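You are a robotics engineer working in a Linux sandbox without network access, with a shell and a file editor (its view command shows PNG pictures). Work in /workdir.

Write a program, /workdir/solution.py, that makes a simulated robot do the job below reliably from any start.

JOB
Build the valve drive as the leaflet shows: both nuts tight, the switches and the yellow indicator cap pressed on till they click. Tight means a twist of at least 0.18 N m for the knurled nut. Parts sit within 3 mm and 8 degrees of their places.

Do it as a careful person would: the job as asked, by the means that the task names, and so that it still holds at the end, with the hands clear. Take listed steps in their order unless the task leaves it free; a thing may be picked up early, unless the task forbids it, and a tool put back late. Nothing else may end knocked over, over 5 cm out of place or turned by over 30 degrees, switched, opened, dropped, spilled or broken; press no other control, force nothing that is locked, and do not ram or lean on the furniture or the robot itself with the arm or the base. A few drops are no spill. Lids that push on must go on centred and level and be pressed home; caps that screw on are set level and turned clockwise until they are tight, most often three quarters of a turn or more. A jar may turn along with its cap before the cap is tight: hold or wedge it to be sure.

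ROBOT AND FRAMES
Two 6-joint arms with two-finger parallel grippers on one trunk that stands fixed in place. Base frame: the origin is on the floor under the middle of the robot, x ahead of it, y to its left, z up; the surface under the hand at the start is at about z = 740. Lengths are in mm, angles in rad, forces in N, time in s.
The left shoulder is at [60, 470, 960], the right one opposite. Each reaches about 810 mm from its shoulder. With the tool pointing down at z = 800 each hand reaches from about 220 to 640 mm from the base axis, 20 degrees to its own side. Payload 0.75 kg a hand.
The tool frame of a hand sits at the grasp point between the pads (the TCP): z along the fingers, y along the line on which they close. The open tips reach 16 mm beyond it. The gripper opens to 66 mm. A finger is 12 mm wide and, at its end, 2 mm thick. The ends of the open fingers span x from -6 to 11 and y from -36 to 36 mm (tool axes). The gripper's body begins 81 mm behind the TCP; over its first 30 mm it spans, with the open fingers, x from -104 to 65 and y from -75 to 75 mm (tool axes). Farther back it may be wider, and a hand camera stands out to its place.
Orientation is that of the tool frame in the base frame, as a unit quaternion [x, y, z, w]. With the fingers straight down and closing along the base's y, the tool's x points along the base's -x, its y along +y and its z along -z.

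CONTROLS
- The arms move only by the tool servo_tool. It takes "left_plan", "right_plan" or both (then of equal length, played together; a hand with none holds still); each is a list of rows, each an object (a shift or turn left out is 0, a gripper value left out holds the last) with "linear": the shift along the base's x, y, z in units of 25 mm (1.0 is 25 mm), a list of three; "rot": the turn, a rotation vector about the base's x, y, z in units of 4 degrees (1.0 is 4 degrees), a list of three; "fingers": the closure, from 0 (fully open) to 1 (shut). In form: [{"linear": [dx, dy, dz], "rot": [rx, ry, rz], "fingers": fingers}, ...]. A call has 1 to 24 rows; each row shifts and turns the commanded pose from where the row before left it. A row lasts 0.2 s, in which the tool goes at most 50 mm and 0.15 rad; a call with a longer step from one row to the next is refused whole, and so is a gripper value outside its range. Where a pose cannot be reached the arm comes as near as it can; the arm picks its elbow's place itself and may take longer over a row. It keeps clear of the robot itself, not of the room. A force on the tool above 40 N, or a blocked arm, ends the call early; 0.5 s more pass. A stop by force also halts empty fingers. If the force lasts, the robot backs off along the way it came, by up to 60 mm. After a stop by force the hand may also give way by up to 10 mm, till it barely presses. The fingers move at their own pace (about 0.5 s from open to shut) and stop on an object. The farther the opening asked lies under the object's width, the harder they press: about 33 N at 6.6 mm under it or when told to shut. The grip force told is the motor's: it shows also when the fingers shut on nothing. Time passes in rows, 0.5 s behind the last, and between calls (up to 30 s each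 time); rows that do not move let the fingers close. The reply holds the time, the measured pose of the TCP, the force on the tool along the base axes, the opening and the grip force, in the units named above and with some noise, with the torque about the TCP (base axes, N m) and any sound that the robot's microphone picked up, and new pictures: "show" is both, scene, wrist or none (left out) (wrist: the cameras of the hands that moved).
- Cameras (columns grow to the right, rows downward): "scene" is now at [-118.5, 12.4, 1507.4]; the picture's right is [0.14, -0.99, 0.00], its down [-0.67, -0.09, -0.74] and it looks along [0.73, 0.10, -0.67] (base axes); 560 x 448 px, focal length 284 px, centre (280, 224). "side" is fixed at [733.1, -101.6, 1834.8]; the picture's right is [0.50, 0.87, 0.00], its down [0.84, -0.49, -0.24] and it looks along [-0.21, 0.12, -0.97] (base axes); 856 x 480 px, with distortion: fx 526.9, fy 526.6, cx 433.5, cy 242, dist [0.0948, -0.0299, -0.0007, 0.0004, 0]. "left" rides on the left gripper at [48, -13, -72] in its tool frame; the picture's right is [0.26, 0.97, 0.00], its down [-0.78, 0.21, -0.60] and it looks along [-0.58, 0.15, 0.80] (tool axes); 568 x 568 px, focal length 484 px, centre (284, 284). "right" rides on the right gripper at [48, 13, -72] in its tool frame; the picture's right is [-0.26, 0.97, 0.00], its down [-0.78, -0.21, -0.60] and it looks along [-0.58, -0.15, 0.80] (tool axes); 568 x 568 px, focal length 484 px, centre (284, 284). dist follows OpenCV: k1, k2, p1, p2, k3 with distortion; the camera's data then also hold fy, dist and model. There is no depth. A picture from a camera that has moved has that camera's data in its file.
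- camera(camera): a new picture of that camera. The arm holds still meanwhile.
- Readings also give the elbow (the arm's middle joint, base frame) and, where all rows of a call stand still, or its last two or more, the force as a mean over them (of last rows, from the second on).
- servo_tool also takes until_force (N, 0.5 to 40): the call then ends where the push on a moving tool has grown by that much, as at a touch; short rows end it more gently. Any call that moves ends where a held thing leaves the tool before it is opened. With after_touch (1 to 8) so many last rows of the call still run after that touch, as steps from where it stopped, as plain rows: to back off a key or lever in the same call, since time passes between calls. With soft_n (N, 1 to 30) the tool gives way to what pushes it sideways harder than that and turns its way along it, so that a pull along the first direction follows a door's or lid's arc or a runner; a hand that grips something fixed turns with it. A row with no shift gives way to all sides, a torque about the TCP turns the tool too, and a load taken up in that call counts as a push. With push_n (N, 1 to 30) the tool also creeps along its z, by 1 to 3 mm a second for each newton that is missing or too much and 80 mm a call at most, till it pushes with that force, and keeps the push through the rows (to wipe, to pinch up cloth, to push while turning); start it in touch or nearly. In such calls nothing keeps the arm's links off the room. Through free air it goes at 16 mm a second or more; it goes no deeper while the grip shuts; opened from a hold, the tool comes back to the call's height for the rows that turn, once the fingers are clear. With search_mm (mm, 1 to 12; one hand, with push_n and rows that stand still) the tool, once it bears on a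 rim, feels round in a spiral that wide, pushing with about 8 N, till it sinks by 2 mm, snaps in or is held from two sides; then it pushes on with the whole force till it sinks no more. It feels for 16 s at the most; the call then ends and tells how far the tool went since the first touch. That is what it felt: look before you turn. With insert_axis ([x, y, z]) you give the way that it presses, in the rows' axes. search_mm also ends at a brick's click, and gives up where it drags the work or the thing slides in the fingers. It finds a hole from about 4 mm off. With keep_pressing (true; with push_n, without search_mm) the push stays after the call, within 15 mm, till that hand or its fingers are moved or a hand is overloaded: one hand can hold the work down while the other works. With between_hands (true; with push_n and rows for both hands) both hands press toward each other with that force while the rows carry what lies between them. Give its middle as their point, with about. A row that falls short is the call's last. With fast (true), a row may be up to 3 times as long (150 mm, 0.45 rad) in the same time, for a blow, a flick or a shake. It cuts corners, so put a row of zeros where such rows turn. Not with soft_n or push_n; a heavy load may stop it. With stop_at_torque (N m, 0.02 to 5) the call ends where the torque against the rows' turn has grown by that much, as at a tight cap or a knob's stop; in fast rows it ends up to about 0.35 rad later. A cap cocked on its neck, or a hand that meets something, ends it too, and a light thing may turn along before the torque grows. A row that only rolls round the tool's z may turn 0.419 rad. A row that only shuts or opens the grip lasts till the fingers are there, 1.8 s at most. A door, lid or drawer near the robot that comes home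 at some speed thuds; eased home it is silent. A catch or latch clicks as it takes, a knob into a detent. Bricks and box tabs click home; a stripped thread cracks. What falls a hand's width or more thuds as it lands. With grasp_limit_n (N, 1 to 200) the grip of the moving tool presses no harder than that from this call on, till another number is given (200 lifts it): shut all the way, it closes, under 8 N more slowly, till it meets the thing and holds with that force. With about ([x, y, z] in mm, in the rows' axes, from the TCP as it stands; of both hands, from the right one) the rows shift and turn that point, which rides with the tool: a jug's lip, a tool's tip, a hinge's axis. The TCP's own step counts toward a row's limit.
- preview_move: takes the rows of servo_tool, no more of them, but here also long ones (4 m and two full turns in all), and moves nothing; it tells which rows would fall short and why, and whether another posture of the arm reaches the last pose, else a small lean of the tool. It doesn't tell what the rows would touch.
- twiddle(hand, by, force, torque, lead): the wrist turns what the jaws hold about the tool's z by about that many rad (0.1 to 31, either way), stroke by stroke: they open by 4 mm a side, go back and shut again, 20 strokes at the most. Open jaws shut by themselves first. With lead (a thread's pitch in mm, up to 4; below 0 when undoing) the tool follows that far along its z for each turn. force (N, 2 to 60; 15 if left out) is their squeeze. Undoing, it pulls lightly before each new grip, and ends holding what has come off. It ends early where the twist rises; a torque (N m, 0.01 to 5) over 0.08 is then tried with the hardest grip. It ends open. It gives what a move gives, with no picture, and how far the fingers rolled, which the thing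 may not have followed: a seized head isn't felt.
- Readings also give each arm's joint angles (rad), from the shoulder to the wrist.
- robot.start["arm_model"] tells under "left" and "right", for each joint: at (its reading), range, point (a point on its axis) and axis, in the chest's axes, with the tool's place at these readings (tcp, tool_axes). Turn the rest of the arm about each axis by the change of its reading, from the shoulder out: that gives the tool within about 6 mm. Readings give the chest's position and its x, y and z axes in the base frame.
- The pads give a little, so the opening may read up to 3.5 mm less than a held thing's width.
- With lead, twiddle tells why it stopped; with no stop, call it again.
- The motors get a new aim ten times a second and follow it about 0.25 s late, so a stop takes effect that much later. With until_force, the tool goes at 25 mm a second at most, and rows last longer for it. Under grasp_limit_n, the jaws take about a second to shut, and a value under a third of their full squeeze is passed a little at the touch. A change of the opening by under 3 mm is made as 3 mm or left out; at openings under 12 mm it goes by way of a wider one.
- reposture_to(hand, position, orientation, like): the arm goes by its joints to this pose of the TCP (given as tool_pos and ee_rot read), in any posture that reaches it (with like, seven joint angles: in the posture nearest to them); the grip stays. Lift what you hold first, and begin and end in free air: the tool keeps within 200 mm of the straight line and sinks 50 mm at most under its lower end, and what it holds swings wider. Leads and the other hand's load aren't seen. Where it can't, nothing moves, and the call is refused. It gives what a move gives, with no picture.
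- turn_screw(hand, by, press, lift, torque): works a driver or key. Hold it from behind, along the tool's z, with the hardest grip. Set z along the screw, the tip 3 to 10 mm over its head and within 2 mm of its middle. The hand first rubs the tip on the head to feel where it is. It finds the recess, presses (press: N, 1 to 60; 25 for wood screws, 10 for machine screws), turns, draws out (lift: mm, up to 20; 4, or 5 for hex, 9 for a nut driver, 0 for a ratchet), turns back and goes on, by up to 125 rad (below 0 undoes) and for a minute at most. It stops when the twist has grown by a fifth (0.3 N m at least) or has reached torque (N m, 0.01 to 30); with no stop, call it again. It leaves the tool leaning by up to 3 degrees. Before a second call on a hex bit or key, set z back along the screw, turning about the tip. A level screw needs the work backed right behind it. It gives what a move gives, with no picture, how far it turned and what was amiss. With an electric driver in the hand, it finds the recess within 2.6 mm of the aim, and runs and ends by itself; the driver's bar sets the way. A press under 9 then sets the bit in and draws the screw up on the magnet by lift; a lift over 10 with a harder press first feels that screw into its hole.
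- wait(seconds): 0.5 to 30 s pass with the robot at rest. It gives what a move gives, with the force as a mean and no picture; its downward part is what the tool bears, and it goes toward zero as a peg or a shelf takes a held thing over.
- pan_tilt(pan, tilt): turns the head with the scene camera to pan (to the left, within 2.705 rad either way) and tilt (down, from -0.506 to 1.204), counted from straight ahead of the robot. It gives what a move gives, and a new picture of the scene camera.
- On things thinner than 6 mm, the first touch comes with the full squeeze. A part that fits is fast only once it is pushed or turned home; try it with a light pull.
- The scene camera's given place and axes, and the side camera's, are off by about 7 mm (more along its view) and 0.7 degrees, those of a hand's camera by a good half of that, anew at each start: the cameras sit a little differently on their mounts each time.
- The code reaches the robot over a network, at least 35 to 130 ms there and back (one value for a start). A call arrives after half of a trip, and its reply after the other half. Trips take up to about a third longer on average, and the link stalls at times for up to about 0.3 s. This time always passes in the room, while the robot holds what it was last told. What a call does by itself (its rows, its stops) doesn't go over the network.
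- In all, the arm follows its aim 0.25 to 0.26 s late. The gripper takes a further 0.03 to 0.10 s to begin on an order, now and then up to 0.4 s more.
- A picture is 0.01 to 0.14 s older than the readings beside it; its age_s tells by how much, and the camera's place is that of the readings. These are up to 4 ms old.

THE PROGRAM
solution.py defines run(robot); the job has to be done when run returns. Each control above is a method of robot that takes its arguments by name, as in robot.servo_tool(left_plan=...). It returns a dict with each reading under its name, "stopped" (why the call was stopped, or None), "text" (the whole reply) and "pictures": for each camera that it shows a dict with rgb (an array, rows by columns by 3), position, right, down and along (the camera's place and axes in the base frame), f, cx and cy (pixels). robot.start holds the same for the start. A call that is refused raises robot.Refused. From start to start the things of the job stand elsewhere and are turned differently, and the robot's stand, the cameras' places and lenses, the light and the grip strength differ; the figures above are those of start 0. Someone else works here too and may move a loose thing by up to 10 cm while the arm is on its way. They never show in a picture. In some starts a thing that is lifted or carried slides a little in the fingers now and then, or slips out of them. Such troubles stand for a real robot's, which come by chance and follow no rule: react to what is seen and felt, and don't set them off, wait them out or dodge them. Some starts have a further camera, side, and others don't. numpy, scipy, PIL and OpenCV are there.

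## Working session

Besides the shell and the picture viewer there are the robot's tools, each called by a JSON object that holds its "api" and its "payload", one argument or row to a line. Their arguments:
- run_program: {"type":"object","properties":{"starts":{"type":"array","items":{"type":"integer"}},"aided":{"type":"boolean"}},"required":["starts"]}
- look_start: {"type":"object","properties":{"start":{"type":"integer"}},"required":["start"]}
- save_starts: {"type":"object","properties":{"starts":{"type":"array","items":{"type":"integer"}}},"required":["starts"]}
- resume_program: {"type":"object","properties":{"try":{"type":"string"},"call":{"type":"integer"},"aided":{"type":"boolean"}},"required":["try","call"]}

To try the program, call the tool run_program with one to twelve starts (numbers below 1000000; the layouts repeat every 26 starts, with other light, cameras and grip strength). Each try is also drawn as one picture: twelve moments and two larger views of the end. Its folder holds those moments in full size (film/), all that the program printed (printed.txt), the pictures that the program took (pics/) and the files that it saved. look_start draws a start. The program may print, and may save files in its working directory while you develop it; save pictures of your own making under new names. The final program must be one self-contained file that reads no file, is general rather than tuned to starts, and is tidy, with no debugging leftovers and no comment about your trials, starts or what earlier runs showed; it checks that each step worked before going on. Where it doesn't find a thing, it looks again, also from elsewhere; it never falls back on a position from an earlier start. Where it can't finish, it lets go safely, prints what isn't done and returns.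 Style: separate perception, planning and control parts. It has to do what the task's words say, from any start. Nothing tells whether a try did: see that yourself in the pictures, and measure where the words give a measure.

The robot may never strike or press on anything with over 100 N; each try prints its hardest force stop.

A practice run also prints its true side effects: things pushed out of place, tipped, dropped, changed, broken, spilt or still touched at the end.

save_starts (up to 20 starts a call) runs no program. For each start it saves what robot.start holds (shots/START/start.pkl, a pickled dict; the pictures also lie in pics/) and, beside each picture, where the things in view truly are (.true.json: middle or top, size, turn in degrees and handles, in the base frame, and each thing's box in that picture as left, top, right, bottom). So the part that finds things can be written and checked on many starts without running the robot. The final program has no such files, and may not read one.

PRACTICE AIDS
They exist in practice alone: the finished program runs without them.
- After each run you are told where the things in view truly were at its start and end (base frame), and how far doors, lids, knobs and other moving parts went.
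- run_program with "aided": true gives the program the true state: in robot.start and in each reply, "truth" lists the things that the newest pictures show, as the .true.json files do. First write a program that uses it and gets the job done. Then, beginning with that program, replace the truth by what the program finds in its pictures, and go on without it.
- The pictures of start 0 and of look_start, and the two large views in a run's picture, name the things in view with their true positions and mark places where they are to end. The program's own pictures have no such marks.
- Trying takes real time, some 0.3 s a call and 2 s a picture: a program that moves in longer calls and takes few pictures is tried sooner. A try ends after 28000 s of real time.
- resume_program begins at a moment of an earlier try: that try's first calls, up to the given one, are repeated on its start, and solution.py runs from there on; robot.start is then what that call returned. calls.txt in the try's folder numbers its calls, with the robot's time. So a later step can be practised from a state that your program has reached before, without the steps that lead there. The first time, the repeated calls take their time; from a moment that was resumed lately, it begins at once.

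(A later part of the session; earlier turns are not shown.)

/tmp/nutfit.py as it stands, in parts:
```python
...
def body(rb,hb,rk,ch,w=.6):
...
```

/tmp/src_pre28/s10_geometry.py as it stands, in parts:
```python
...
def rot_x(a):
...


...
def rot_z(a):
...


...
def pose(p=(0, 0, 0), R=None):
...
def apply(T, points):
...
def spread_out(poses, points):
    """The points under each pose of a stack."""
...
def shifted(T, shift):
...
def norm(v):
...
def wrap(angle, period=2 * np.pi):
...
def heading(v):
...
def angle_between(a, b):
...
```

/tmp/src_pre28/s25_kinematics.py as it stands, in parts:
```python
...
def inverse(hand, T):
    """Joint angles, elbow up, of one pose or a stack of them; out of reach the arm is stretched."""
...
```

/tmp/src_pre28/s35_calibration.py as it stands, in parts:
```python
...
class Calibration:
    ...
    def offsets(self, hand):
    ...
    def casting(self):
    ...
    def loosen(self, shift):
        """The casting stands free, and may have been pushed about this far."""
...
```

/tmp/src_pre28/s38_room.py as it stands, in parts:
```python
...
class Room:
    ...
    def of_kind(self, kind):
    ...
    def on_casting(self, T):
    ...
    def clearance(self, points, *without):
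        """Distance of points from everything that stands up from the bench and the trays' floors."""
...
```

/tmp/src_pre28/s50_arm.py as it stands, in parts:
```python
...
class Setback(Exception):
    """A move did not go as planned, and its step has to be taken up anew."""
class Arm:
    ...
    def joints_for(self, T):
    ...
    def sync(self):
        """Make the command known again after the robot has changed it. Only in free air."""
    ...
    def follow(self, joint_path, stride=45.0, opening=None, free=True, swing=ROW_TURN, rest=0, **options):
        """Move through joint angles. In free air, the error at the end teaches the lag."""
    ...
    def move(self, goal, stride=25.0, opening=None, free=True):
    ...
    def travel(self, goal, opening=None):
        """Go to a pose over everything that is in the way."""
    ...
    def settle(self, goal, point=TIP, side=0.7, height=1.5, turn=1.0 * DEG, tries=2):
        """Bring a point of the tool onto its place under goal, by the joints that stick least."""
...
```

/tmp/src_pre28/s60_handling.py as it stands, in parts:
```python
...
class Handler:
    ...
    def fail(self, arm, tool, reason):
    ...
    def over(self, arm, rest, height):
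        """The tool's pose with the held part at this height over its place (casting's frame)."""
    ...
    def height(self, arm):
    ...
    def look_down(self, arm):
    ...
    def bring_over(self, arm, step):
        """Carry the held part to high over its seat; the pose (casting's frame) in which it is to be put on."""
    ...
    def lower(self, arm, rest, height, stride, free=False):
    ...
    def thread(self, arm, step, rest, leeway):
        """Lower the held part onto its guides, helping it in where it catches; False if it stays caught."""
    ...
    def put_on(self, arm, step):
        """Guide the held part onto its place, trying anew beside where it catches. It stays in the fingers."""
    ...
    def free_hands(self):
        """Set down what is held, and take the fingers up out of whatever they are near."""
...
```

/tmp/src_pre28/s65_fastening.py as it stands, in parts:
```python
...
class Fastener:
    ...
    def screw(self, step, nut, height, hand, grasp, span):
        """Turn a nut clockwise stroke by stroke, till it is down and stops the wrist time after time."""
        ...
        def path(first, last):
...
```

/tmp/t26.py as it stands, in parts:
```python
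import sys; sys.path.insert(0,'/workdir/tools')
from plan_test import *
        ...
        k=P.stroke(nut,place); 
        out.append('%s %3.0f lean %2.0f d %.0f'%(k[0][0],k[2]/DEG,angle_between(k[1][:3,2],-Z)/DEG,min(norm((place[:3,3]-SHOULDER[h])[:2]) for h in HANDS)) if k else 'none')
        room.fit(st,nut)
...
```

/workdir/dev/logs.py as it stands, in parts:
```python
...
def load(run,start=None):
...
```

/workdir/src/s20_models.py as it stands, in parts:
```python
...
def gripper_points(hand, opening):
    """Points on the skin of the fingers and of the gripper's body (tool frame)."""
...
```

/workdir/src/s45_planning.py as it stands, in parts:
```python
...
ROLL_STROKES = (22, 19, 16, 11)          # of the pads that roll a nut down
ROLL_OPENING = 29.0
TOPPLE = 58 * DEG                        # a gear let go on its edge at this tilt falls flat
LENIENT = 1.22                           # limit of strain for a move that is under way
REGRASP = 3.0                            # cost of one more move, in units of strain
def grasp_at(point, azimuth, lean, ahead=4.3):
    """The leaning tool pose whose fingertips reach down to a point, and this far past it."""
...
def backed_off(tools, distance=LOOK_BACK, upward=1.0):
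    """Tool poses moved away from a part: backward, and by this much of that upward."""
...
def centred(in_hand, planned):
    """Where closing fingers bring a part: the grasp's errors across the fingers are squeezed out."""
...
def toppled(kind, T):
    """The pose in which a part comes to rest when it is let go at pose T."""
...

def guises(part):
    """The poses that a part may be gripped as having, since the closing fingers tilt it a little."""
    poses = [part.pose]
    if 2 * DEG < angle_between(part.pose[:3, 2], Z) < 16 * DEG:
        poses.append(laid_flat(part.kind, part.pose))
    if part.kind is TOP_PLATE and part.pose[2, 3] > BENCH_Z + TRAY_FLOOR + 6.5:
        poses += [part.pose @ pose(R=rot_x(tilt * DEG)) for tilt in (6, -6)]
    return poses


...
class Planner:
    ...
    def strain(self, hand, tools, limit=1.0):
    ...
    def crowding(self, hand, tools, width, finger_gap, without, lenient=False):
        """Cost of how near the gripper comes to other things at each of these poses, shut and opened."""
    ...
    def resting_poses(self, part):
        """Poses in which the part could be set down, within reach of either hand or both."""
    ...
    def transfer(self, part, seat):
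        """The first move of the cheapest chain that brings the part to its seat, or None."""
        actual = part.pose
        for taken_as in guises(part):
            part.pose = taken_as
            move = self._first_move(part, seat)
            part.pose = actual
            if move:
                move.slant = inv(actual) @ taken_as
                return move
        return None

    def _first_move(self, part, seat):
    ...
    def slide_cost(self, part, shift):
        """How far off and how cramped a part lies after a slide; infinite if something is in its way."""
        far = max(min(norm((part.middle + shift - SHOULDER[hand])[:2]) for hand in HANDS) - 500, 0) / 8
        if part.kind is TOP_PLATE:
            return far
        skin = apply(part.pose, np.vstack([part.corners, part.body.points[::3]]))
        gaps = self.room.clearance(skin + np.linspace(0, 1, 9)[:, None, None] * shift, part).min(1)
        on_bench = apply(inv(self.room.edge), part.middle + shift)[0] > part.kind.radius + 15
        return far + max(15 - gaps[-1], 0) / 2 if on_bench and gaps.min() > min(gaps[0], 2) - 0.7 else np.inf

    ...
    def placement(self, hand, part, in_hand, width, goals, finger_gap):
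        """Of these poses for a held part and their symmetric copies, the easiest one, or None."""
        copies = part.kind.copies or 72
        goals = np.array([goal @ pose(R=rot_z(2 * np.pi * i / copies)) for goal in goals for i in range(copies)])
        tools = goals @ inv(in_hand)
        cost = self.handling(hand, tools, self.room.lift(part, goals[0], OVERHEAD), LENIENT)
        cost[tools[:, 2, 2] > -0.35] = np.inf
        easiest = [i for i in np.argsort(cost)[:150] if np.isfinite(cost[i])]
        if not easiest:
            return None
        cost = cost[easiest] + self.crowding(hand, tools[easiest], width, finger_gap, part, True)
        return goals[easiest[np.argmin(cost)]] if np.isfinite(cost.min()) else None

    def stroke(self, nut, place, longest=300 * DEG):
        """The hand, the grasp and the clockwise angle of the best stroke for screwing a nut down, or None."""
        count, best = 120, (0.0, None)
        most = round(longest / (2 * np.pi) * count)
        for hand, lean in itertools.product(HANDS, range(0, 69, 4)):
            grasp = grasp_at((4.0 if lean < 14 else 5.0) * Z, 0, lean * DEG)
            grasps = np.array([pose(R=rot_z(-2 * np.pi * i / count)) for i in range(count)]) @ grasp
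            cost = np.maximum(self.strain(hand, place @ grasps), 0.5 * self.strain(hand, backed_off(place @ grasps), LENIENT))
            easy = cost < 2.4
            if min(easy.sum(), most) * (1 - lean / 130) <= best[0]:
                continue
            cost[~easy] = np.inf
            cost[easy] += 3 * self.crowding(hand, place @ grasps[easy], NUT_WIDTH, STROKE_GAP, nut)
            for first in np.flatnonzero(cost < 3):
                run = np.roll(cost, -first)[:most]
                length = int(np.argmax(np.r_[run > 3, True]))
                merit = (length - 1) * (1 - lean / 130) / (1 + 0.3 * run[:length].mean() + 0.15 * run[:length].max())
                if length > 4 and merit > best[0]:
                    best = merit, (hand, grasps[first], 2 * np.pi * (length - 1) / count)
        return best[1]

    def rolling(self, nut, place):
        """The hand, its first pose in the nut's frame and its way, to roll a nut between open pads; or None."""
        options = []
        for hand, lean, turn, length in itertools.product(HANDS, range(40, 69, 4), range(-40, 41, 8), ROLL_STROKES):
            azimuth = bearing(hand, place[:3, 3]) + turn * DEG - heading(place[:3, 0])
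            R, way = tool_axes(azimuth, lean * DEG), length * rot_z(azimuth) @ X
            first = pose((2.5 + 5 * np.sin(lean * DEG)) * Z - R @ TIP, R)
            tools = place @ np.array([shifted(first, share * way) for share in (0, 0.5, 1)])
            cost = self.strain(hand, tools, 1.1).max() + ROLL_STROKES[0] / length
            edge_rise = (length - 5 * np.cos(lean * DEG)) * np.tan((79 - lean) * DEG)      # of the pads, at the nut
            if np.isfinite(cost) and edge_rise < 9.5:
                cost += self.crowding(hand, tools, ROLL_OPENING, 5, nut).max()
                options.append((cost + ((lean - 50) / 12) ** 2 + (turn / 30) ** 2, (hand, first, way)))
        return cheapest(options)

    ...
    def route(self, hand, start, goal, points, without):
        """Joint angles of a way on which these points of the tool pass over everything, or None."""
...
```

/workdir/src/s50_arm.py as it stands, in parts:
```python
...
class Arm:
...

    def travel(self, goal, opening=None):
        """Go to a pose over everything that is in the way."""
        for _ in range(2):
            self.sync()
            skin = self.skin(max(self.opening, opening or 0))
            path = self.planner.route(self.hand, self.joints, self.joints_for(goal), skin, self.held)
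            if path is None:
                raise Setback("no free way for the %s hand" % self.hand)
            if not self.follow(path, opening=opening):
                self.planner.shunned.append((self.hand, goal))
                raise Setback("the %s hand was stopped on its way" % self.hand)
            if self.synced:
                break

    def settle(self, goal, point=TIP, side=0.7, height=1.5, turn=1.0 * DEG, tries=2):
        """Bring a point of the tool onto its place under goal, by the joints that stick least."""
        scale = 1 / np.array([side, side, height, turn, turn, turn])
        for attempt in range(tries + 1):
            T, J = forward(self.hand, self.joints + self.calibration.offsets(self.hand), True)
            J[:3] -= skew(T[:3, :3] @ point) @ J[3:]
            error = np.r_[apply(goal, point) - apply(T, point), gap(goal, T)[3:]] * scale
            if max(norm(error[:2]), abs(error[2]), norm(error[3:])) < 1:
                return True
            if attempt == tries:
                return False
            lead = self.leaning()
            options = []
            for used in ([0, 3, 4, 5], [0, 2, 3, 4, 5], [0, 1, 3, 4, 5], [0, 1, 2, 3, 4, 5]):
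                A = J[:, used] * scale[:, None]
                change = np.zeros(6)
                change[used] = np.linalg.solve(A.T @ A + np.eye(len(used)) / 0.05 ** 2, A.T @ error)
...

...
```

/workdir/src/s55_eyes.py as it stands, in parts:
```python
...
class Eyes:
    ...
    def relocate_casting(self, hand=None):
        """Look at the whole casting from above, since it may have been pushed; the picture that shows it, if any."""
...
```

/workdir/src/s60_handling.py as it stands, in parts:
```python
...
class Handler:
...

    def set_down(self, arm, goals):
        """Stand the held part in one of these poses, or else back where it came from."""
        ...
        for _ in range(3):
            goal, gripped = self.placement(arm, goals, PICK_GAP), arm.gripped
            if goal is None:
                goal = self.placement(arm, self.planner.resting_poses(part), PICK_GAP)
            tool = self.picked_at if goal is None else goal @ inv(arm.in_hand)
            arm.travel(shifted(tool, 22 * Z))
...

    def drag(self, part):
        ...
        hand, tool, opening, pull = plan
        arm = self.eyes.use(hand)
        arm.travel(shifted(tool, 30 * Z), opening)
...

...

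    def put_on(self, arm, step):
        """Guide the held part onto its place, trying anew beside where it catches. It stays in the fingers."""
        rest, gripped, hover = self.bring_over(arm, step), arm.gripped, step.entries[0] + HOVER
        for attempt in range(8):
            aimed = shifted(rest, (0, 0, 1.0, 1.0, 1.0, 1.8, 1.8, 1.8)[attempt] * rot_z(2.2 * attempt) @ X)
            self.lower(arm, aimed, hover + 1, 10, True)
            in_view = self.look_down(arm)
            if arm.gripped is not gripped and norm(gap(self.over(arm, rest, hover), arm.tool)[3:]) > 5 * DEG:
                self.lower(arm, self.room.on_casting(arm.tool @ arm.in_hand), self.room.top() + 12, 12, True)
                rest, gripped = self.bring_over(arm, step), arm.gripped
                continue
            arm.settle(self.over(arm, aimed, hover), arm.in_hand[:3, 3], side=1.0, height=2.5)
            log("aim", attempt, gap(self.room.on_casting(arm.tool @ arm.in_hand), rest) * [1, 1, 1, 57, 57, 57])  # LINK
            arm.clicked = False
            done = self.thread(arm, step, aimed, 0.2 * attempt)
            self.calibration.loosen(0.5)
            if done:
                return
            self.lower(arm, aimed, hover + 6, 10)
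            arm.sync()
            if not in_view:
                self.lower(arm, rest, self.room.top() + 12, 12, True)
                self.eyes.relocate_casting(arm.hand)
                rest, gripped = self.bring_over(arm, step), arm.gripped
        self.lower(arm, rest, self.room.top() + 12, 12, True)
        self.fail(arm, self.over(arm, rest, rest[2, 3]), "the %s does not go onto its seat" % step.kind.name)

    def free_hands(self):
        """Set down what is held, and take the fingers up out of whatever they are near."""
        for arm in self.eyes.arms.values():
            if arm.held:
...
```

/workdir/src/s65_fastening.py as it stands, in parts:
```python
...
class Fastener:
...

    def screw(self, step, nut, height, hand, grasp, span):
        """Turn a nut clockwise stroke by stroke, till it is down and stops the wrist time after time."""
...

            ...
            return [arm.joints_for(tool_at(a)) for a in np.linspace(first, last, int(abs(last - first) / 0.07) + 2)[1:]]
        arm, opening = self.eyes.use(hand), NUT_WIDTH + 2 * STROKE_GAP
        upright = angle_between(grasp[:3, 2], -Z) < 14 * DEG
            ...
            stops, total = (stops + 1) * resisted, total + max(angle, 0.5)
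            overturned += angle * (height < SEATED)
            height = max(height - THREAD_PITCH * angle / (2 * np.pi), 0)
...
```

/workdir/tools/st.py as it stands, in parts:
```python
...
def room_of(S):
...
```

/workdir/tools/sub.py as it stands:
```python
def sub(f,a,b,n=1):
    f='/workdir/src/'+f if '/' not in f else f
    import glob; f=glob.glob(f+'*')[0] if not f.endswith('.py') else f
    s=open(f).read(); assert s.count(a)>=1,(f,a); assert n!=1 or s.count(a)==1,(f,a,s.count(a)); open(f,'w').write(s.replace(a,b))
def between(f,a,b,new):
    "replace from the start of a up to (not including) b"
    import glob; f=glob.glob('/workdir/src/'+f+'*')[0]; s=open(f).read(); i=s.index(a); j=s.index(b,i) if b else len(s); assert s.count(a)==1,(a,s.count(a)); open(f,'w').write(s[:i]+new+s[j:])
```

```bash
cd /workdir; cat dev/logs.py | head -30; cat > tools/twist.py <<'E'
"twist.py RUN START: twist read before and after each tightening stroke"
import sys; sys.path.insert(0,'/workdir/dev')
from logs import *
D=load(int(sys.argv[1]),int(sys.argv[2])); C=D['calls']; k=0
for i,c in enumerate(C):
    if c['name']=='servo_tool' and 'stop_at_torque' in c['kw']:
        hand='left' if 'left_plan' in c['kw'] else 'right'
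        def tw(c):
            r=c['r']; R=Rotation.from_quat(r[hand+'_ee_rot']).as_matrix(); t=np.array(r[hand+'_wrist_torque'])
            return '%5.2f/%5.2f y%6.1f w%.1f'%(t@R[:,2]/R[2,2],t[2],heading(R[:,1])/DEG,r[hand+'_gripper_width'])
        rows=c['kw'][hand+'_plan']
        if len(rows)<12 and k<int(sys.argv[3]):
            k+=1; R=Rotation.from_quat(c['r'][hand+'_ee_rot']).as_matrix()
            print(c['n'],'lean %.0f'%(angle_between(R[:,2],-Z)/DEG),len(rows),' | '.join(tw(C[j]) for j in range(i-2,i+3)),'STOP' if c['r']['stopped'] else '')
E
python3 tools/twist.py 27 96 14; echo; python3 tools/twist.py 26 69 9; echo; python3 tools/twist.py 26 56 7;  echo; python3 tools/twist.py 27 93 7
```

```text
import sys,glob,json; sys.path.insert(0,'/workdir/dev')
from rig import *
from viz import *
BYNAME={k.name:k for k in KINDS}
NAMES={'drive motor':MOTOR,'small gear':GEARS[0],'medium gear':GEARS[1],'large gear':GEARS[2],'output wheel':WHEEL,'top plate':TOP_PLATE,'spacer sleeve':SLEEVE,'knurled nut':NUT,'limit switch':SWITCH,'indicator cap':CAP,'switch cam':CAMS[0]}
def load(run,start=None):
    d=glob.glob('/workdir/runs/%03d_start%s'%(run,'*' if start is None else start))
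    if start is None: return [load(run,int(x.split('start')[1])) for x in sorted(d) if os.path.exists(x+'/log.pkl')]
    d=d[0]; D=pickle.load(open(d+'/log.pkl','rb')); D['dir']=d; D['start']=start
    for h in HANDS:
        fs=sorted((f for f in glob.glob(d+'/pics/*_%s.png'%h) if not os.path.basename(f).startswith('000')),key=lambda f:int(os.path.basename(f).split('_')[0]))
        L=[sh for sh in D['shots'] if sh['h']==h]
        for sh,f in zip(L[::-1],fs[::-1]): sh['file']=f; sh['start']=start; sh['D']=D
    return D
def pic_of(sh,cal=None):
    p=Picture(dict(sh['shot'],rgb=cv2.imread(sh['file'])[...,::-1])); cal=cal or sh['cal']; m=cal.mount(sh['h'])
    p.camera=cal.tool(sh['h'],sh['joints'])@m; p.blockers.append((finger_solids(sh['opening']),inv(m),.6)); p.hand=sh['h']; p.joints=sh['joints']
    return p
def reading(c,h): return pose(c['r'][h+'_tool_pos'],Rotation.from_quat(c['r'][h+'_ee_rot']).as_matrix())
313 lean 15 9  0.01/ 0.00 y  63.3 w34.6 | -0.08/-0.04 y  63.2 w23.8 | -0.16/-0.18 y  45.4 w23.1 |  0.49/ 0.50 y  34.8 w23.8 |  0.06/ 0.03 y  31.9 w34.6 STOP
323 lean 15 9  0.00/ 0.03 y  63.5 w34.6 | -0.02/ 0.03 y  63.5 w24.8 | -0.11/-0.14 y  37.9 w23.4 |  0.43/ 0.48 y  26.5 w24.4 |  0.01/ 0.01 y  24.1 w34.3 STOP
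559 lean 57 4  0.04/ 0.11 y  42.8 w34.6 | -0.08/ 0.15 y  42.7 w23.4 | -0.08/ 0.31 y  30.4 w23.1 |  0.04/ 0.17 y  30.4 w34.0 | -0.09/-0.12 y  30.6 w34.0 
567 lean 56 4  0.07/ 0.14 y  42.9 w34.0 | -0.17/ 0.00 y  42.9 w24.4 |  0.21/ 0.28 y  30.8 w23.1 |  0.06/ 0.17 y  30.8 w34.0 | -0.05/-0.11 y  30.9 w34.0 
575 lean 57 4 -0.03/ 0.07 y  42.8 w34.0 | -0.23/-0.04 y  42.6 w24.4 | -0.01/ 0.27 y  30.9 w23.1 |  0.08/ 0.17 y  30.8 w34.0 | -0.06/-0.16 y  30.6 w34.0 
583 lean 57 4  0.06/ 0.17 y  42.6 w34.0 | -0.11/ 0.01 y  42.6 w24.4 | -0.02/ 0.30 y  30.6 w23.1 | -0.02/ 0.15 y  30.6 w34.0 | -0.05/-0.17 y  30.6 w34.0 
591 lean 57 4  0.08/-0.10 y  43.0 w34.0 | -0.01/ 0.17 y  42.7 w24.4 |  0.03/ 0.04 y  30.5 w23.1 |  0.03/ 0.20 y  30.5 w34.0 | -0.04/-0.17 y  30.6 w34.0 
599 lean 57 4  0.09/ 0.13 y  42.9 w34.0 | -0.16/-0.01 y  42.8 w24.4 | -0.03/ 0.25 y  30.7 w23.1 |  0.00/ 0.20 y  30.7 w34.0 | -0.08/-0.02 y  30.7 w34.0 
607 lean 57 4  0.06/ 0.15 y  42.8 w34.0 | -0.09/ 0.14 y  42.8 w24.4 | -0.01/ 0.26 y  30.4 w23.1 |  0.06/ 0.14 y  30.4 w34.0 | -0.08/-0.20 y  30.5 w34.0 
615 lean 57 4  0.08/ 0.14 y  42.8 w34.0 |  0.19/ 0.13 y  43.0 w24.4 |  0.15/ 0.30 y  30.7 w23.1 |  0.03/ 0.18 y  30.6 w34.0 | -0.11/-0.22 y  30.9 w34.0 
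624 lean 57 4 -0.15/-0.14 y  43.0 w34.0 |  0.23/-0.07 y  42.9 w24.4 |  0.03/ 0.27 y  30.9 w23.1 | -0.01/ 0.17 y  30.9 w34.0 | -0.15/-0.23 y  31.1 w34.0 
632 lean 57 4  0.14/ 0.14 y  42.8 w34.0 | -0.16/-0.05 y  42.8 w24.4 |  0.17/ 0.27 y  30.4 w23.1 |  0.06/ 0.15 y  30.4 w34.0 | -0.10/-0.13 y  30.4 w34.0 
640 lean 57 4  0.13/ 0.18 y  42.8 w34.0 | -0.14/ 0.00 y  42.6 w24.4 |  0.04/ 0.30 y  30.6 w23.1 |  0.10/ 0.16 y  30.7 w34.0 | -0.11/-0.09 y  30.7 w34.0 
650 lean 57 4 -0.06/-0.10 y  42.8 w34.0 | -0.17/-0.15 y  42.7 w24.4 | -0.03/ 0.31 y  30.4 w23.1 | -0.03/ 0.14 y  30.3 w34.0 | -0.15/-0.17 y  30.4 w34.0 

418 lean 47 7  0.07/ 0.10 y 168.8 w35.0 |  0.08/ 0.16 y 168.8 w24.5 | -0.03/ 0.15 y 139.0 w23.0 |  0.07/ 0.00 y 139.0 w34.0 |  0.08/-0.04 y 139.1 w34.0 
427 lean 46 7  0.01/-0.13 y 168.9 w35.0 |  0.01/-0.06 y 169.0 w24.8 | -0.14/-0.24 y 167.1 w25.0 |  0.05/ 0.23 y 153.6 w24.5 | -0.12/ 0.00 y 153.5 w34.5 STOP
439 lean 46 7 -0.04/ 0.02 y 169.2 w35.0 |  0.01/ 0.13 y 169.2 w24.8 |  0.05/ 0.22 y 139.3 w23.2 |  0.11/ 0.00 y 138.9 w34.2 | -0.01/-0.06 y 138.9 w34.2 
448 lean 46 7 -0.01/-0.15 y 168.9 w35.0 | -0.02/-0.21 y 169.3 w24.5 | -0.00/-0.20 y 167.8 w24.8 |  0.04/ 0.18 y 153.6 w24.5 | -0.10/ 0.02 y 153.6 w34.5 STOP
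460 lean 47 7 -0.07/-0.15 y 168.9 w34.5 |  0.09/ 0.09 y 169.1 w24.5 | -0.01/ 0.19 y 139.0 w23.0 |  0.05/ 0.01 y 139.1 w34.0 | -0.09/-0.10 y 138.9 w34.0 
469 lean 46 7  0.13/-0.10 y 169.0 w35.0 |  0.15/-0.11 y 169.3 w24.5 |  0.01/-0.21 y 167.6 w24.8 |  0.07/ 0.27 y 153.9 w24.5 | -0.10/ 0.02 y 153.9 w34.5 STOP
479 lean 46 7 -0.01/-0.13 y 168.8 w34.5 |  0.12/ 0.17 y 169.0 w24.5 | -0.08/ 0.19 y 139.3 w23.2 | -0.02/ 0.05 y 138.9 w34.2 |  0.03/-0.08 y 138.9 w34.2 
488 lean 46 7  0.11/ 0.14 y 168.8 w35.0 |  0.06/ 0.03 y 168.9 w24.5 | -0.11/-0.22 y 166.6 w24.8 |  0.06/ 0.25 y 153.4 w24.5 | -0.12/-0.01 y 153.2 w34.5 STOP
500 lean 45 7  0.04/ 0.10 y 169.0 w34.5 | -0.06/-0.21 y 169.2 w24.5 | -0.07/-0.19 y 167.2 w24.8 |  0.11/ 0.28 y 153.9 w24.5 | -0.04/ 0.03 y 153.8 w34.5 STOP

575 lean 53 5  0.05/-0.06 y  41.7 w35.1 | -0.13/ 0.03 y  41.7 w23.1 | -0.09/-0.19 y  24.1 w23.3 |  0.17/ 0.62 y  22.4 w23.5 |  0.02/ 0.06 y  22.0 w34.4 STOP
586 lean 53 5  0.15/ 0.11 y  41.7 w34.4 | -0.09/ 0.01 y  41.6 w24.8 |  0.03/-0.20 y  24.2 w23.1 |  0.12/ 0.47 y  23.0 w23.3 |  0.08/ 0.19 y  21.9 w34.2 STOP
596 lean 53 5  0.09/ 0.03 y  41.4 w35.1 |  0.06/ 0.15 y  41.5 w24.8 |  0.27/ 0.35 y  22.1 w23.3 |  0.03/ 0.11 y  21.0 w34.2 |  0.05/ 0.15 y  21.1 w34.2 
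605 lean 53 5  0.03/-0.11 y  41.3 w35.1 |  0.12/-0.21 y  41.5 w24.8 | -0.12/-0.28 y  24.5 w23.1 |  0.15/ 0.51 y  22.8 w23.1 |  0.16/ 0.20 y  21.9 w34.2 STOP
615 lean 53 5  0.07/-0.02 y  41.6 w35.1 |  0.07/ 0.14 y  41.5 w24.8 | -0.05/ 0.04 y  22.2 w23.1 |  0.36/ 0.37 y  22.2 w23.1 | -0.04/ 0.18 y  21.2 w34.0 STOP
626 lean 53 5 -0.07/-0.10 y  41.7 w35.1 | -0.19/ 0.07 y  41.6 w24.8 | -0.11/-0.16 y  22.9 w23.1 |  0.19/ 0.08 y  21.8 w23.1 |  0.00/-0.17 y  21.3 w34.2 STOP
638 lean 53 5 -0.09/-0.04 y  40.9 w35.1 |  0.10/-0.07 y  41.1 w24.8 | -0.18/-0.31 y  23.0 w23.1 |  0.20/ 0.42 y  22.1 w23.1 |  0.12/ 0.18 y  21.5 w34.2 STOP

469 lean 43 9 -0.07/-0.13 y  74.6 w35.0 |  0.04/ 0.21 y  74.4 w24.8 |  0.19/ 0.35 y  31.2 w23.2 | -0.04/ 0.12 y  30.7 w34.3 | -0.02/ 0.13 y  30.4 w34.3 
478 lean 43 9  0.01/ 0.12 y  74.5 w35.0 |  0.06/ 0.25 y  74.2 w23.8 |  0.14/ 0.30 y  31.0 w23.1 |  0.00/ 0.14 y  30.4 w34.2 | -0.01/ 0.11 y  30.1 w34.2 
488 lean 41 10 -0.08/-0.16 y  74.7 w35.0 |  0.00/ 0.11 y  74.7 w23.7 |  0.08/-0.01 y  73.9 w23.7 |  0.19/ 0.26 y  59.1 w24.6 |  0.04/ 0.00 y  59.2 w34.7 STOP
499 lean 42 9  0.02/ 0.09 y  74.3 w34.7 |  0.06/ 0.05 y  74.4 w23.2 |  0.02/-0.11 y  73.9 w23.2 |  0.12/ 0.23 y  59.0 w24.6 |  0.07/ 0.04 y  59.0 w34.7 STOP
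```

```bash
cd /workdir; cat > /tmp/e1.py <<'E'
import sys; sys.path.insert(0,'/workdir/tools')
from sub import *
between('s45','    def stroke(self','    def rolling(self','''    def stroke(self, nut, place, longest=300 * DEG):
        """The hand, grasp, clockwise angle and opening of the best stroke for screwing a nut down, or None."""
        best = self._stroke(nut, place, longest, STROKE_GAP, 1.0, 1.0)
        if best is None or best[2] < AMPLE_STROKE:
            best = self._stroke(nut, place, AMPLE_STROKE, RELEASE_GAP, 1.33, 0.4) or best
        return best

    def _stroke(self, nut, place, longest, finger_gap, limit, care):
        count, best = 240, (0.0, None)
        most = round(longest / (2 * np.pi) * count) + 1
        for hand, lean in itertools.product(HANDS, range(0, 69, 4)):
            grasp = grasp_at((4.0 if lean < 14 else 5.0) * Z, 0, lean * DEG)
            grasps = np.array([pose(R=rot_z(-2 * np.pi * i / count)) for i in range(count)]) @ grasp
            tools = place @ grasps
            cost = care * np.maximum(self.strain(hand, tools, limit), 0.5 * self.strain(hand, backed_off(tools), LENIENT))
            easy = cost < 2.4
            if min(easy.sum(), most) * (1 - lean / 130) <= best[0]:
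                continue
            cost[~easy] = np.inf
            cost[easy] += 3 * care * self.crowding(hand, tools[easy], NUT_WIDTH, finger_gap, nut)
            for first in np.flatnonzero(cost < 3):
                run = np.roll(cost, -first)[:most]
                length = int(np.argmax(np.r_[run > 3, True]))
                merit = (length - 1) * (1 - lean / 130) / (1 + care * (0.3 * run[:length].mean() + 0.15 * run[:length].max()))
                if length > 8 and merit > best[0]:
                    best = merit, (hand, grasps[first], 2 * np.pi * (length - 1) / count, NUT_WIDTH + 2 * finger_gap)
        return best[1]

''')
sub('s45','ROLL_OPENING = 29.0\n','ROLL_OPENING = 29.0\nAMPLE_STROKE = 30 * DEG                  # in a shorter one, the pads may only rock from a corner of the nut onto a flat\n')
sub('s65','def screw(self, step, nut, height, hand, grasp, span):','def screw(self, step, nut, height, hand, grasp, span, opening):')
sub('s65','arm, opening = self.eyes.use(hand), NUT_WIDTH + 2 * STROKE_GAP','arm = self.eyes.use(hand)')
sub('s65','overturned += angle * (height < SEATED)','overturned += max(angle, 0.6) * (height < SEATED)')
# plate held askew
sub('s45','''def guises(part):''','''def as_held(kind, in_hand, T):
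    """A resting pose, for the plate rolled so that fingers that hold it askew stay level. It falls flat when let go."""
    roll = wrap(np.arctan2(in_hand[1, 2], in_hand[1, 1]), np.pi)
    if kind is not TOP_PLATE or abs(roll) < 4 * DEG:
        return T
    return shifted(T, 26 * abs(np.sin(roll)) * Z) @ pose(R=rot_x(-roll))


def guises(part):''')
sub('s45','''                move.slant = inv(actual) @ taken_as
''','''                move.slant = inv(actual) @ taken_as
                if part.kind is TOP_PLATE:       # which is held by its edges, and keeps its tilt between the fingers
                    move.slant, move.grasp = pose(), move.slant @ move.grasp
''')
sub('s45','''        cost[tools[:, 2, 2] > -0.35] = np.inf
        easiest''','''        tips = spread_out(tools, TIP + np.array([-Y, Y]) * width / 2)[..., 2].min(-1)
        cost[(tools[:, 2, 2] > -0.35) | (tips < BENCH_Z - 1)] = np.inf
        easiest''')
sub('s60','''            goal, gripped = self.placement(arm, goals, PICK_GAP), arm.gripped
            if goal is None:
                goal = self.placement(arm, self.planner.resting_poses(part), PICK_GAP)
''','''            goal, gripped = self.rest_among(arm, goals), arm.gripped
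            if goal is None:
                goal = self.rest_among(arm, self.planner.resting_poses(part))
''')
sub('s60','''    def set_down(self''','''    def rest_among(self, arm, goals):
        return self.placement(arm, [as_held(arm.held.kind, arm.in_hand, goal) for goal in goals], PICK_GAP)

    def set_down(self''')
# hooking
sub('s45','''        far = max(min(norm((part.middle + shift - SHOULDER[hand])[:2]) for hand in HANDS) - 500, 0) / 8
        if part.kind is TOP_PLATE:
            return far
''','''        before, after = (min(norm((at - SHOULDER[hand])[:2]) for hand in HANDS) for at in (part.middle, part.middle + shift))
        far = max(after - 500, 0) / 8
        if part.kind is TOP_PLATE:
            return far if after < before else np.inf
''')
# put_on
between('s60','    def put_on(self','    def free_hands(self','''    def put_on(self, arm, step):
        """Guide the held part onto its place, trying anew beside where it catches. It stays in the fingers."""
        rest, gripped, hover = self.bring_over(arm, step), arm.gripped, step.entries[0] + HOVER
        for attempt in range(8):
            aimed = shifted(rest, (0, 0, 1.0, 1.0, 1.0, 1.8, 1.8, 1.8)[attempt] * rot_z(2.2 * attempt) @ X)
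            self.lower(arm, aimed, hover + 1, 10, True)
            blocked, in_view = self.height(arm) > hover + 8, self.look_down(arm)
            slipped = arm.gripped is not gripped and norm(gap(self.over(arm, rest, hover), arm.tool)[3:]) > 5 * DEG
            if not (blocked or slipped):
                arm.settle(self.over(arm, aimed, hover), arm.in_hand[:3, 3], side=1.0, height=2.5)
                log("aim", attempt, gap(self.room.on_casting(arm.tool @ arm.in_hand), rest) * [1, 1, 1, 57, 57, 57])  # LINK
                arm.clicked = False
                done = self.thread(arm, step, aimed, 0.2 * attempt)
                self.calibration.loosen(0.5)
                if done:
                    return
                self.lower(arm, aimed, hover + 6, 10)
                arm.sync()
            stuck = blocked or attempt % 3 == 2
            if stuck or slipped or not in_view or attempt == 7:
                log("anew", blocked, slipped, in_view)  # LINK
                self.lower(arm, self.room.on_casting(arm.tool @ arm.in_hand), self.room.top() + 12, 12, True)
                if stuck:
                    self.planner.shunned.append((arm.hand, self.over(arm, rest, rest[2, 3])))
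                if stuck or not in_view:
                    self.eyes.relocate_casting(arm.hand)
                rest, gripped = self.bring_over(arm, step), arm.gripped
        self.fail(arm, self.over(arm, rest, rest[2, 3]), "the %s does not go onto its seat" % step.kind.name)

''')
sub('s60','if stuck or slipped or not in_view or attempt == 7:','if stuck or slipped or not in_view:')
sub('s60','stuck = blocked or attempt % 3 == 2','stuck = blocked or attempt in (2, 5, 7)')
between('s50','    def travel(self','    def settle(self','''    def travel(self, goal, opening=None):
        """Go to a pose over everything that is in the way. After a stop in free air, go on slowly."""
        stride, arrived = 45.0, 0
        while arrived < 2:
            self.sync()
            skin = self.skin(max(self.opening, opening or 0))
            path = self.planner.route(self.hand, self.joints, self.joints_for(goal), skin, self.held)
            if path is None:
                raise Setback("no free way for the %s hand" % self.hand)
            if self.follow(path, stride, opening):
                arrived += 1 + self.synced
            elif stride > 20 and self.room.clearance(apply(self.tool, skin), self.held).min() > 18:
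                log("stopped in free air", self.force, self.stopped or "")  # LINK
                stride = 20.0
            else:
                self.planner.shunned.append((self.hand, goal))
                raise Setback("the %s hand was stopped on its way" % self.hand)

''')
E
python3 /tmp/e1.py; grep -n "def clearance" -A22 src/s38*; sed -i 's/k\[2\]\/DEG,angle/k[2]\/DEG,angle/' /tmp/t26.py; time python3 /tmp/t26.py
```

```text
115:    def clearance(self, points, *without):
116-        """Distance of points from everything that stands up from the bench and the trays' floors."""
117-        flat = points.reshape(-1, 3)
118-        nearest = np.full(len(flat), FAR)
119-        x, y, z = np.ascontiguousarray(flat.T)
120-        for thing in self.things():
121-            if thing in without:
122-                continue
123-            corners = apply(thing.pose, thing.corners)
124-            low, high = corners.min(0) - FAR, corners.max(0) + FAR
125-            near = np.flatnonzero((z < high[2]) & (x > low[0]) & (x < high[0]) & (y > low[1]) & (y < high[1]))
126-            for some in np.split(near, range(20000, len(near), 20000)):
127-                distance = thing.body.distance(apply(inv(thing.pose), flat[some]))
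128-                nearest[some] = np.minimum(nearest[some], distance - 6 * (thing is self.leaflet))
129-        return nearest.reshape(points.shape[:-1])
0 [476.  11.] 9 ['r 300 lean  0 d 566', 'l  38 lean 40 d 677']
1 [474.  53.] 180 ['l 106 lean 36 d 659', 'l 300 lean 16 d 524']
2 [416. 132.] 42 ['l 300 lean 16 d 493', 'l 300 lean 16 d 508']
3 [502.  79.] -64 ['l 300 lean 16 d 503', 'r  94 lean 36 d 670']
4 [540. -11.] 14 ['r 300 lean  0 d 583', 'l  30 lean 56 d 734']
5 [519.  61.] -7 ['l 294 lean 16 d 539', 'l  36 lean 36 d 696']
6 [555. -15.] 134 ['r  94 lean 44 d 682', 'l 159 lean 16 d 597']
7 [539. -65.] 177 ['r  78 lean 44 d 700', 'r 300 lean  0 d 561']
8 [507. 130.] 165 ['l 114 lean 36 d 651', 'l 300 lean 16 d 474']
9 [509. 164.] -96 ['l 300 lean 16 d 505', 'l 163 lean 16 d 595']
10 [481.  37.] -105 ['l 300 lean  0 d 561', 'r 300 lean  0 d 573']
11 [455.  82.] 17 ['l 300 lean 16 d 515', 'l 148 lean 20 d 605']
12 [485. 148.] -36 ['l 300 lean 16 d 437', 'l 122 lean 24 d 629']
13 [553. 128.] 106 ['l  94 lean 40 d 677', 'l 300 lean 16 d 529']
14 [560.  94.] -4 ['l 300 lean  0 d 548', 'l  30 lean 36 d 708']
15 [535. -27.] -145 ['l  78 lean 48 d 708', 'r 300 lean  0 d 555']
16 [525. 113.] 164 ['l  94 lean 40 d 676', 'l 300 lean 16 d 498']
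17 [497.  11.] -13 ['l 300 lean  0 d 556', 'r  34 lean 48 d 702']
18 [577.  11.] 14 ['r 135 lean 28 d 624', 'l  20 lean 60 d 750']
19 [498.  29.] 38 ['r 300 lean  0 d 570', 'l 104 lean 24 d 640']
20 [462. -20.] 169 ['r 106 lean 36 d 658', 'r 300 lean  0 d 560']
21 [496. 176.] 170 ['l 140 lean 24 d 615', 'l 300 lean 16 d 440']
22 [516. -49.] 20 ['r 300 lean 16 d 533', 'r  30 lean 36 d 710']
23 [441. 109.] -13 ['l 300 lean 16 d 445', 'l 145 lean 24 d 610']
24 [ 477. -163.] -170 ['r 150 lean 20 d 605', 'r 300 lean 16 d 434']
25 [494. 187.] -91 ['l 300 lean 16 d 474', 'l 300 lean  0 d 575']
real	0m50.526s
user	0m40.088s
sys	0m5.283s
```

```bash
cd /workdir; cat > /tmp/t7.py <<'E'
import sys; sys.path.insert(0,'/workdir/tools')
from st import *
D=load(27,85); room=room_of(D['marks'][346]); P=Planner(room)
plate=room.of_kind(TOP_PLATE)[0]; step=STEPS[7]
print(plate.pose.round(2))
t=P.transfer(plate,room.calibration.casting()@step.rest)
tool=t.tool(plate); print(t.hand,t.seated,tool.round(2),t.goal.round(2),sep='\n')
in_hand=inv(tool)@plate.pose
print('centred',gap(centred(in_hand,inv(t.grasp)),in_hand))
for extra in (0,-12,6):
    ih=in_hand@pose(R=rot_x(extra*DEG))
    g=P.placement(t.hand,plate,ih,52,[as_held(TOP_PLATE,ih,t.goal)],PICK_GAP)
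    print(extra,None if g is None else ((g@inv(ih))[2,:].round(2),toppled(TOP_PLATE,g)[2].round(2),t.goal[2].round(2)))
    if g is not None:
        T=g@inv(ih); skin=np.vstack(list(gripper_points(t.hand,52))+[apply(ih,np.vstack([plate.corners,plate.body.points[::3]]))])
        off=room.calibration.offsets(t.hand)
        print(' route',P.route(t.hand,inverse(t.hand,shifted(tool,40*Z))-off,inverse(t.hand,shifted(T,22*Z))-off,skin,plate) is not None)
plate.pose=t.goal; t2=P.transfer(plate,room.calibration.casting()@step.rest); print(t2.hand,t2.seated)
E
python3 /tmp/t7.py; cat tools/mock.py | head -20
```

```text
[[   0.2   -1.     0.2  670.6]
 [   1.     0.2    0.  -294.4]
 [  -0.     0.2    1.   753.2]
 [   0.     0.     0.     1. ]]
right
False
[[  -0.1   -1.     0.1  664.9]
 [  -0.8    0.2    0.6 -322.6]
 [  -0.6   -0.    -0.8  764.9]
 [   0.     0.     0.     1. ]]
[[   0.7    0.7    0.   523.7]
 [  -0.7    0.7   -0.  -237.7]
 [  -0.    -0.     1.   748. ]
 [   0.     0.     0.     1. ]]
centred [0. 0. 0. 0. 0. 0.]
0 (array([ -0.6,  -0. ,  -0.8, 764.4]), array([ -0.,   0.,   1., 748.]), array([ -0.,  -0.,   1., 748.]))
 route True
-12 None
6 (array([ -0.6,  -0. ,  -0.8, 767. ]), array([ -0.,   0.,   1., 748.]), array([ -0.,  -0.,   1., 748.]))
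 route True
right True
"mock.py layouts: runs the control flow on an ideal arm with stubbed perception"
import sys; sys.path.insert(0,'/workdir/tools'); sys.path.insert(0,'/workdir/dev')
from plan_test import room_of
from rig import *
class Mock:
    class Refused(Exception): pass
    def __init__(s):
        s.cmd={h:pose([330,-170*SIDE[h],1030],tool_axes(0)) for h in HANDS}; s.open={h:66. for h in HANDS}; s.t=0; s.B=None; s.start=s.reply(); s.turns={}
    def reply(s,stopped=None,heard=None):
        r=dict(stopped=stopped,text='',heard=heard,time_s=s.t)
        for h in HANDS:
            q=inverse(h,s.cmd[h]); p=q
            for _ in range(3): p=q-lag_of(p)[0]
            T=forward(h,p); r.update({h+'_tool_pos':T[:3,3],h+'_ee_rot':Rotation.from_matrix(T[:3,:3]).as_quat(),h+'_gripper_width':s.open[h],h+'_force':[0,0,0],h+'_wrist_torque':[0,0,0]})
        return r
    def servo_tool(s,stop_at_torque=None,fast=False,**plans):
        (k,rows),=plans.items(); h=k[:-5]; s.t+=.2*len(rows)+.6; stopped=None
        for r in rows:
            st=np.r_[np.array(r['linear'])*25,np.array(r['rot'])*4*DEG]
            if norm(st[:3])>50*(1+2*fast) or norm(st[3:])>.15*(1+2*fast): raise s.Refused('long row')
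```

```bash
cd /workdir; (python3 tools/mock.py 0 1 2 3 4 5 6 7 8 9 10 11 12 > /tmp/mockA.txt 2>&1 &  python3 tools/mock.py 13 14 15 16 17 18 19 20 21 22 23 24 25 > /tmp/mockB.txt 2>&1; wait); cut -c1-220 /tmp/mockA.txt /tmp/mockB.txt
```

```text
0 The valve drive is built.
   642s cpu 17 moves 15 [('right', 300, 0, None), ('left', 38, 40, 48)] [] [] [19]
1 The valve drive is built.
   737s cpu 18 moves 15 [('left', 106, 36, 52), ('left', 300, 16, None)] [] [] [19]
2 The valve drive is built.
   889s cpu 32 moves 19 [('left', 300, 16, None), ('left', 300, 16, None)] [] [] []
3 The valve drive is built.
   791s cpu 28 moves 19 [('left', 300, 16, None), ('right', 94, 36, 48)] [] [] [19]
4 The valve drive is built.
   789s cpu 26 moves 18 [('right', 300, 0, None), ('left', 30, 56, 52)] [] [] [11]
5 The valve drive is built.
   819s cpu 26 moves 18 [('left', 294, 16, None), ('left', 36, 36, 44)] [] [] [16]
6 The valve drive is built.
   846s cpu 35 moves 23 [('right', 94, 44, 48), ('left', 159, 16, 48)] [] [] [19]
7 The valve drive is built.
   826s cpu 26 moves 23 [('right', 78, 44, 48), ('right', 300, 0, None)] [] [] [19]
8 The valve drive is built.
   892s cpu 39 moves 21 [('left', 114, 36, 48), ('left', 300, 16, None)] [] [('right', 8, [-38.0, 14.0])] [19]
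9 The valve drive is built.
   835s cpu 25 moves 19 [('left', 300, 16, None), ('left', 163, 16, 48)] [] [] [19]
10 The valve drive is built.
   666s cpu 16 moves 17 [('left', 300, 0, None), ('right', 300, 0, None)] [] [] []
11 The valve drive is built.
   845s cpu 37 moves 20 [('left', 300, 16, None), ('left', 148, 20, 48)] ['the top plate cannot be put on as it is held'] [] [19]
12 The valve drive is built.
   875s cpu 34 moves 21 [('left', 300, 16, None), ('left', 122, 24, 44)] [] [] [16]
13 The valve drive is built.
   916s cpu 29 moves 22 [('left', 94, 40, 48), ('left', 300, 16, None)] [] [] [19]
14 The valve drive is built.
   823s cpu 28 moves 22 [('left', 300, 0, None), ('left', 30, 36, 48)] [] [] [19]
15 The valve drive is built.
   681s cpu 20 moves 17 [('left', 78, 48, 48), ('right', 300, 0, None)] [] [] [19]
16 The valve drive is built.
   781s cpu 26 moves 18 [('left', 94, 40, 48), ('left', 300, 16, None)] [] [] [19]
17 Stopped: no hand can bring the switch to its seat
Not done: switch, green cam, orange cam, indicator cap
   677s cpu 75 moves 12 [('left', 300, 0, None), ('right', 34, 48, 48)] ['no hand can bring the switch to its seat'] [] [19]
18 The valve drive is built.
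   914s cpu 31 moves 20 [('right', 135, 28, 48), ('left', 20, 60, 60)] [] [] [19]
19 The valve drive is built.
   820s cpu 39 moves 22 [('right', 300, 0, None), ('left', 104, 24, 48)] [] [] [19]
20 The valve drive is built.
   658s cpu 14 moves 15 [('right', 106, 36, 48), ('right', 300, 0, None)] [] [] [19]
21 The valve drive is built.
   846s cpu 29 moves 21 [('left', 140, 24, 48), ('left', 300, 16, None)] [] [] [19]
22 The valve drive is built.
   771s cpu 25 moves 18 [('right', 300, 16, None), ('right', 30, 36, 44)] [] [] [16]
23 The valve drive is built.
   809s cpu 27 moves 18 [('left', 300, 16, None), ('left', 145, 24, 52)] [] [] [16]
24 The valve drive is built.
   830s cpu 24 moves 20 [('right', 150, 20, 48), ('right', 300, 16, None)] [] [] [19]
25 The valve drive is built.
   894s cpu 29 moves 21 [('left', 300, 16, None), ('left', 300, 0, None)] [] [('right', 32, [-34.0, -21.0]), ('right', 20, [-34.0, -21.0])] []
```

```bash
cd /workdir; head -40 tools/bench.py; echo ......; head -30 tools/close.py; echo ......; head -30 tools/regress.py
```

```text
"bench.py SET: spotting on logged pictures against the truth (sets: scan, drop, close)"
import sys; sys.path.insert(0,'/workdir/tools')
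from st import *
from shots import room_at
import multiprocessing,collections
cv2.setNumThreads(1)
ONLY=os.environ.get('ONLY')
def cases(which):
    f='/tmp/cases_%s.pkl'%which
    if os.path.exists(f): return pickle.load(open(f,'rb'))
    out=[]
    for r in range(23,60):
        for D in load(r):
            S=D.get('final') or (D['marks'][max(D['marks'])] if 'marks' in D else {})
            L=[s for s in D['shots'] if 'file' in s and s['truth'] and s['leaflet'] is not None]
            if not L: continue
            first=[s for s in L if 'scan' not in s['stack'] and 'calibrate' not in s['stack']][:1] or L[-1:]; first=first[0]; P=[]
            for n,T in first['parts']:
                m=apply(T,[0,0,BYNAME[n].height/2]); c=[t['centre'] for s in L[:12] for t in s['truth'] if 'centre' in t and t['name'] in NAMES and same(NAMES[t['name']],BYNAME[n])]
                c=min(c,key=lambda c:norm(c-m),default=None)
                if c is not None and norm(c-m)<20: P.append((c,m))
            t=[t['centre'] for t in first['truth'] if 'casting' in t['name']]; P+=[(t[0],first['cal'].casting()[:3,3])]*3 if t else []
            A,Bm=np.array(P).transpose(1,0,2); mid=A.mean(0); F=lambda x:pose(mid+[x[0],x[1],0],rot_z(x[2]/300))@pose(-mid)
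            frame=F(least_squares(lambda x:np.r_[(apply(F(x),A)-Bm)[:,:2].ravel(),.2*x[2]],np.zeros(3),loss='soft_l1').x)
            if which=='scan':
                L=[s for s in L if 'scan' in s['stack'] and not s.get('tag')]; L=L[:6]+L[6::max(1,len(L)//5)]
            elif which=='drop': L=[s for s in L if s.get('tag') and 'view' in s['stack']]
            else: L=[s for s in L if ('inspect' in s['stack'] or 'pick' in s['stack']) and s['held'] is None and not s.get('tag')][:16]
            for s in L:
                s=dict(s); s.pop('D'); s['run']=r; s['edge']=S.get('edge'); s['grey']=np.median(S['greys'][s['h']] if S else [bench_grey(pic_of(x)) for x in [x for x in D['shots'] if x['h']==s['h'] and 'file' in x][1:6]],0); s['frame']=frame; out.append(s)
    pickle.dump(out,open(f,'wb')); return out
def setup(sh):
    room=room_at(sh); p=pic_of(sh); p.grey=sh['grey']
    room.edge=sh['edge'] if sh['edge'] is not None else pose([min(T[0,3] for T in sh['trays'].values())-250,0,740])
    return room,p
def truths(sh,room):
    out=[]
    for t in sh['truth'] if isinstance(sh['truth'],list) else sh['truth']['things']:
        k=NAMES.get(t['name'])
        if k is None or 'centre' not in t: continue
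......
"close.py [src]: refit at the close looks from the logged belief, and from a belief 8 mm off"
import sys; sys.path.insert(0,'/workdir/tools')
from bench import *
def one(a):
    i,sh=a; room,p=setup(sh); rng=np.random.default_rng(i); out=[]
    tip=apply(sh['cal'].tool(sh['h'],sh['joints']),TIP+35*Z)
    if not room.parts: return out
    part=min(room.parts,key=lambda q:norm(q.middle-tip)); T=[t for t in truths(sh,room) if same(t[0],part.kind) and norm(t[1]-part.middle)<25]
    if norm(part.middle-tip)>60 or not T: return out
    c=min(T,key=lambda t:norm(t[1]-part.middle))[1]; b=inv(p.camera); first=None
    view=p.screened(p.blockers+[(t.body,b@t.pose,-.4) for t in room.things() if t is not part]); T0=part.pose
    for off in(0,8):
        part.pose=shifted(T0,off*rot_z(rng.random()*7)@X); f=refit(view,room,part,rng); P=p.camera@f.pose; m=apply(P,[0,0,part.kind.height/2])
        first=m if first is None else first
        out.append((i,part.kind.name,off,f.agreement,norm(m-c) if off==0 else norm(m-first),c,P,0))
    return out
if __name__=='__main__':
    C=cases('close')
    with multiprocessing.Pool(2) as P: rows=[r for x in P.map(one,list(enumerate(C)),4) for r in x]
    pickle.dump(rows,open('/tmp/rows_close.pkl','wb'))
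    for k in KINDS:
        a=[r for r in rows if r[1]==k.name and r[2]==0]; b=[r for r in rows if r[1]==k.name and r[2]==8]
        if a: print('%-13s n %2d q min/10/50 %s bad %s | off8: lost %d wrong %s'%(k.name,len(a),np.percentile([r[3] for r in a],[0,10,50]).round(2).tolist(),[(r[0],round(r[3],2),round(r[4])) for r in a if r[3]<FOUND or r[4]>6][:5],sum(r[3]<FOUND for r in b),[(r[0],round(r[3],2),round(r[4])) for r in b if r[3]>FOUND and r[4]>2.5][:5]))
......
"regress.py OUT: casting, finger, in-hand and on-seat fits on logged pictures"
import sys; sys.path.insert(0,'/workdir/tools')
from st import *
from shots import room_at
import s55_eyes as E,types
cv2.setNumThreads(1); out={}
for r,st in((25,40),(25,31),(25,43),(23,10),(23,23),(23,2)):
    D=load(r,st); L=[s for s in D['shots'] if 'file' in s]; G={h:np.median([bench_grey(pic_of(x)) for x in [x for x in L if x['h']==h][1:6]],0) for h in HANDS}; cnt=0
    for sh in L:
        what='hold' if sh['held'] and ('pick' in sh['stack'][:2] or 'bring_over' in sh['stack']) else 'seat' if sh['stack'][1] in('check_on_casting','press') else 'gauge' if sh['stack'][1]=='gauge' else 'fingers' if sh is L[0] or sh is L[1] else None
        cnt+=what=='gauge'
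        if not what or (what=='gauge' and cnt%3): continue
        room=room_at(sh); p=pic_of(sh); p.grey=G[sh['h']]; eyes=Eyes(None,{},Planner(room)); got=[]; E.log=lambda *a:got.append(a)
        if what=='fingers':
            eyes.arms={sh['h']:types.SimpleNamespace(hand=sh['h'],opening=sh['opening'])}; m=inv(room.calibration.mount(sh['h']))
            f=locate(p.screened([]),fingers_body(sh['opening']),m,carried(spread_of(3.5,.35*DEG),m[:3,3]),eyes.rng); out[r,st,sh['n'],sh['h'],'fingers']=(f.agreement,f.pose[:3,3]); continue
        tool=room.calibration.tool(sh['h'],sh['joints'])
        if not room.parts: continue
        part=min(room.parts,key=lambda q:norm(q.middle-apply(tool,TIP+(0 if what=='hold' else 25)*Z)))
        if what=='hold':
            eyes.check_hold(types.SimpleNamespace(hand=sh['h'],held=part,gripped=sh['in_hand'],in_hand=sh['in_hand'],tool=tool,opening=0),p)
            if 'bring_over' in sh['stack']: eyes.learn_casting(p)
        else: eyes.seen_on_casting(p,part,room.on_casting(part.pose))
        for a in got:
            if a[0]=='casting' and not a[1]: out[r,st,sh['n'],'','casting']=(a[3],a[5][:3])
            elif a[0]!='casting' and a[2] is not None: out[r,st,sh['n'],part.kind.name,what]=(a[1],a[2][:3])
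pickle.dump(out,open(sys.argv[1],'wb'))
```

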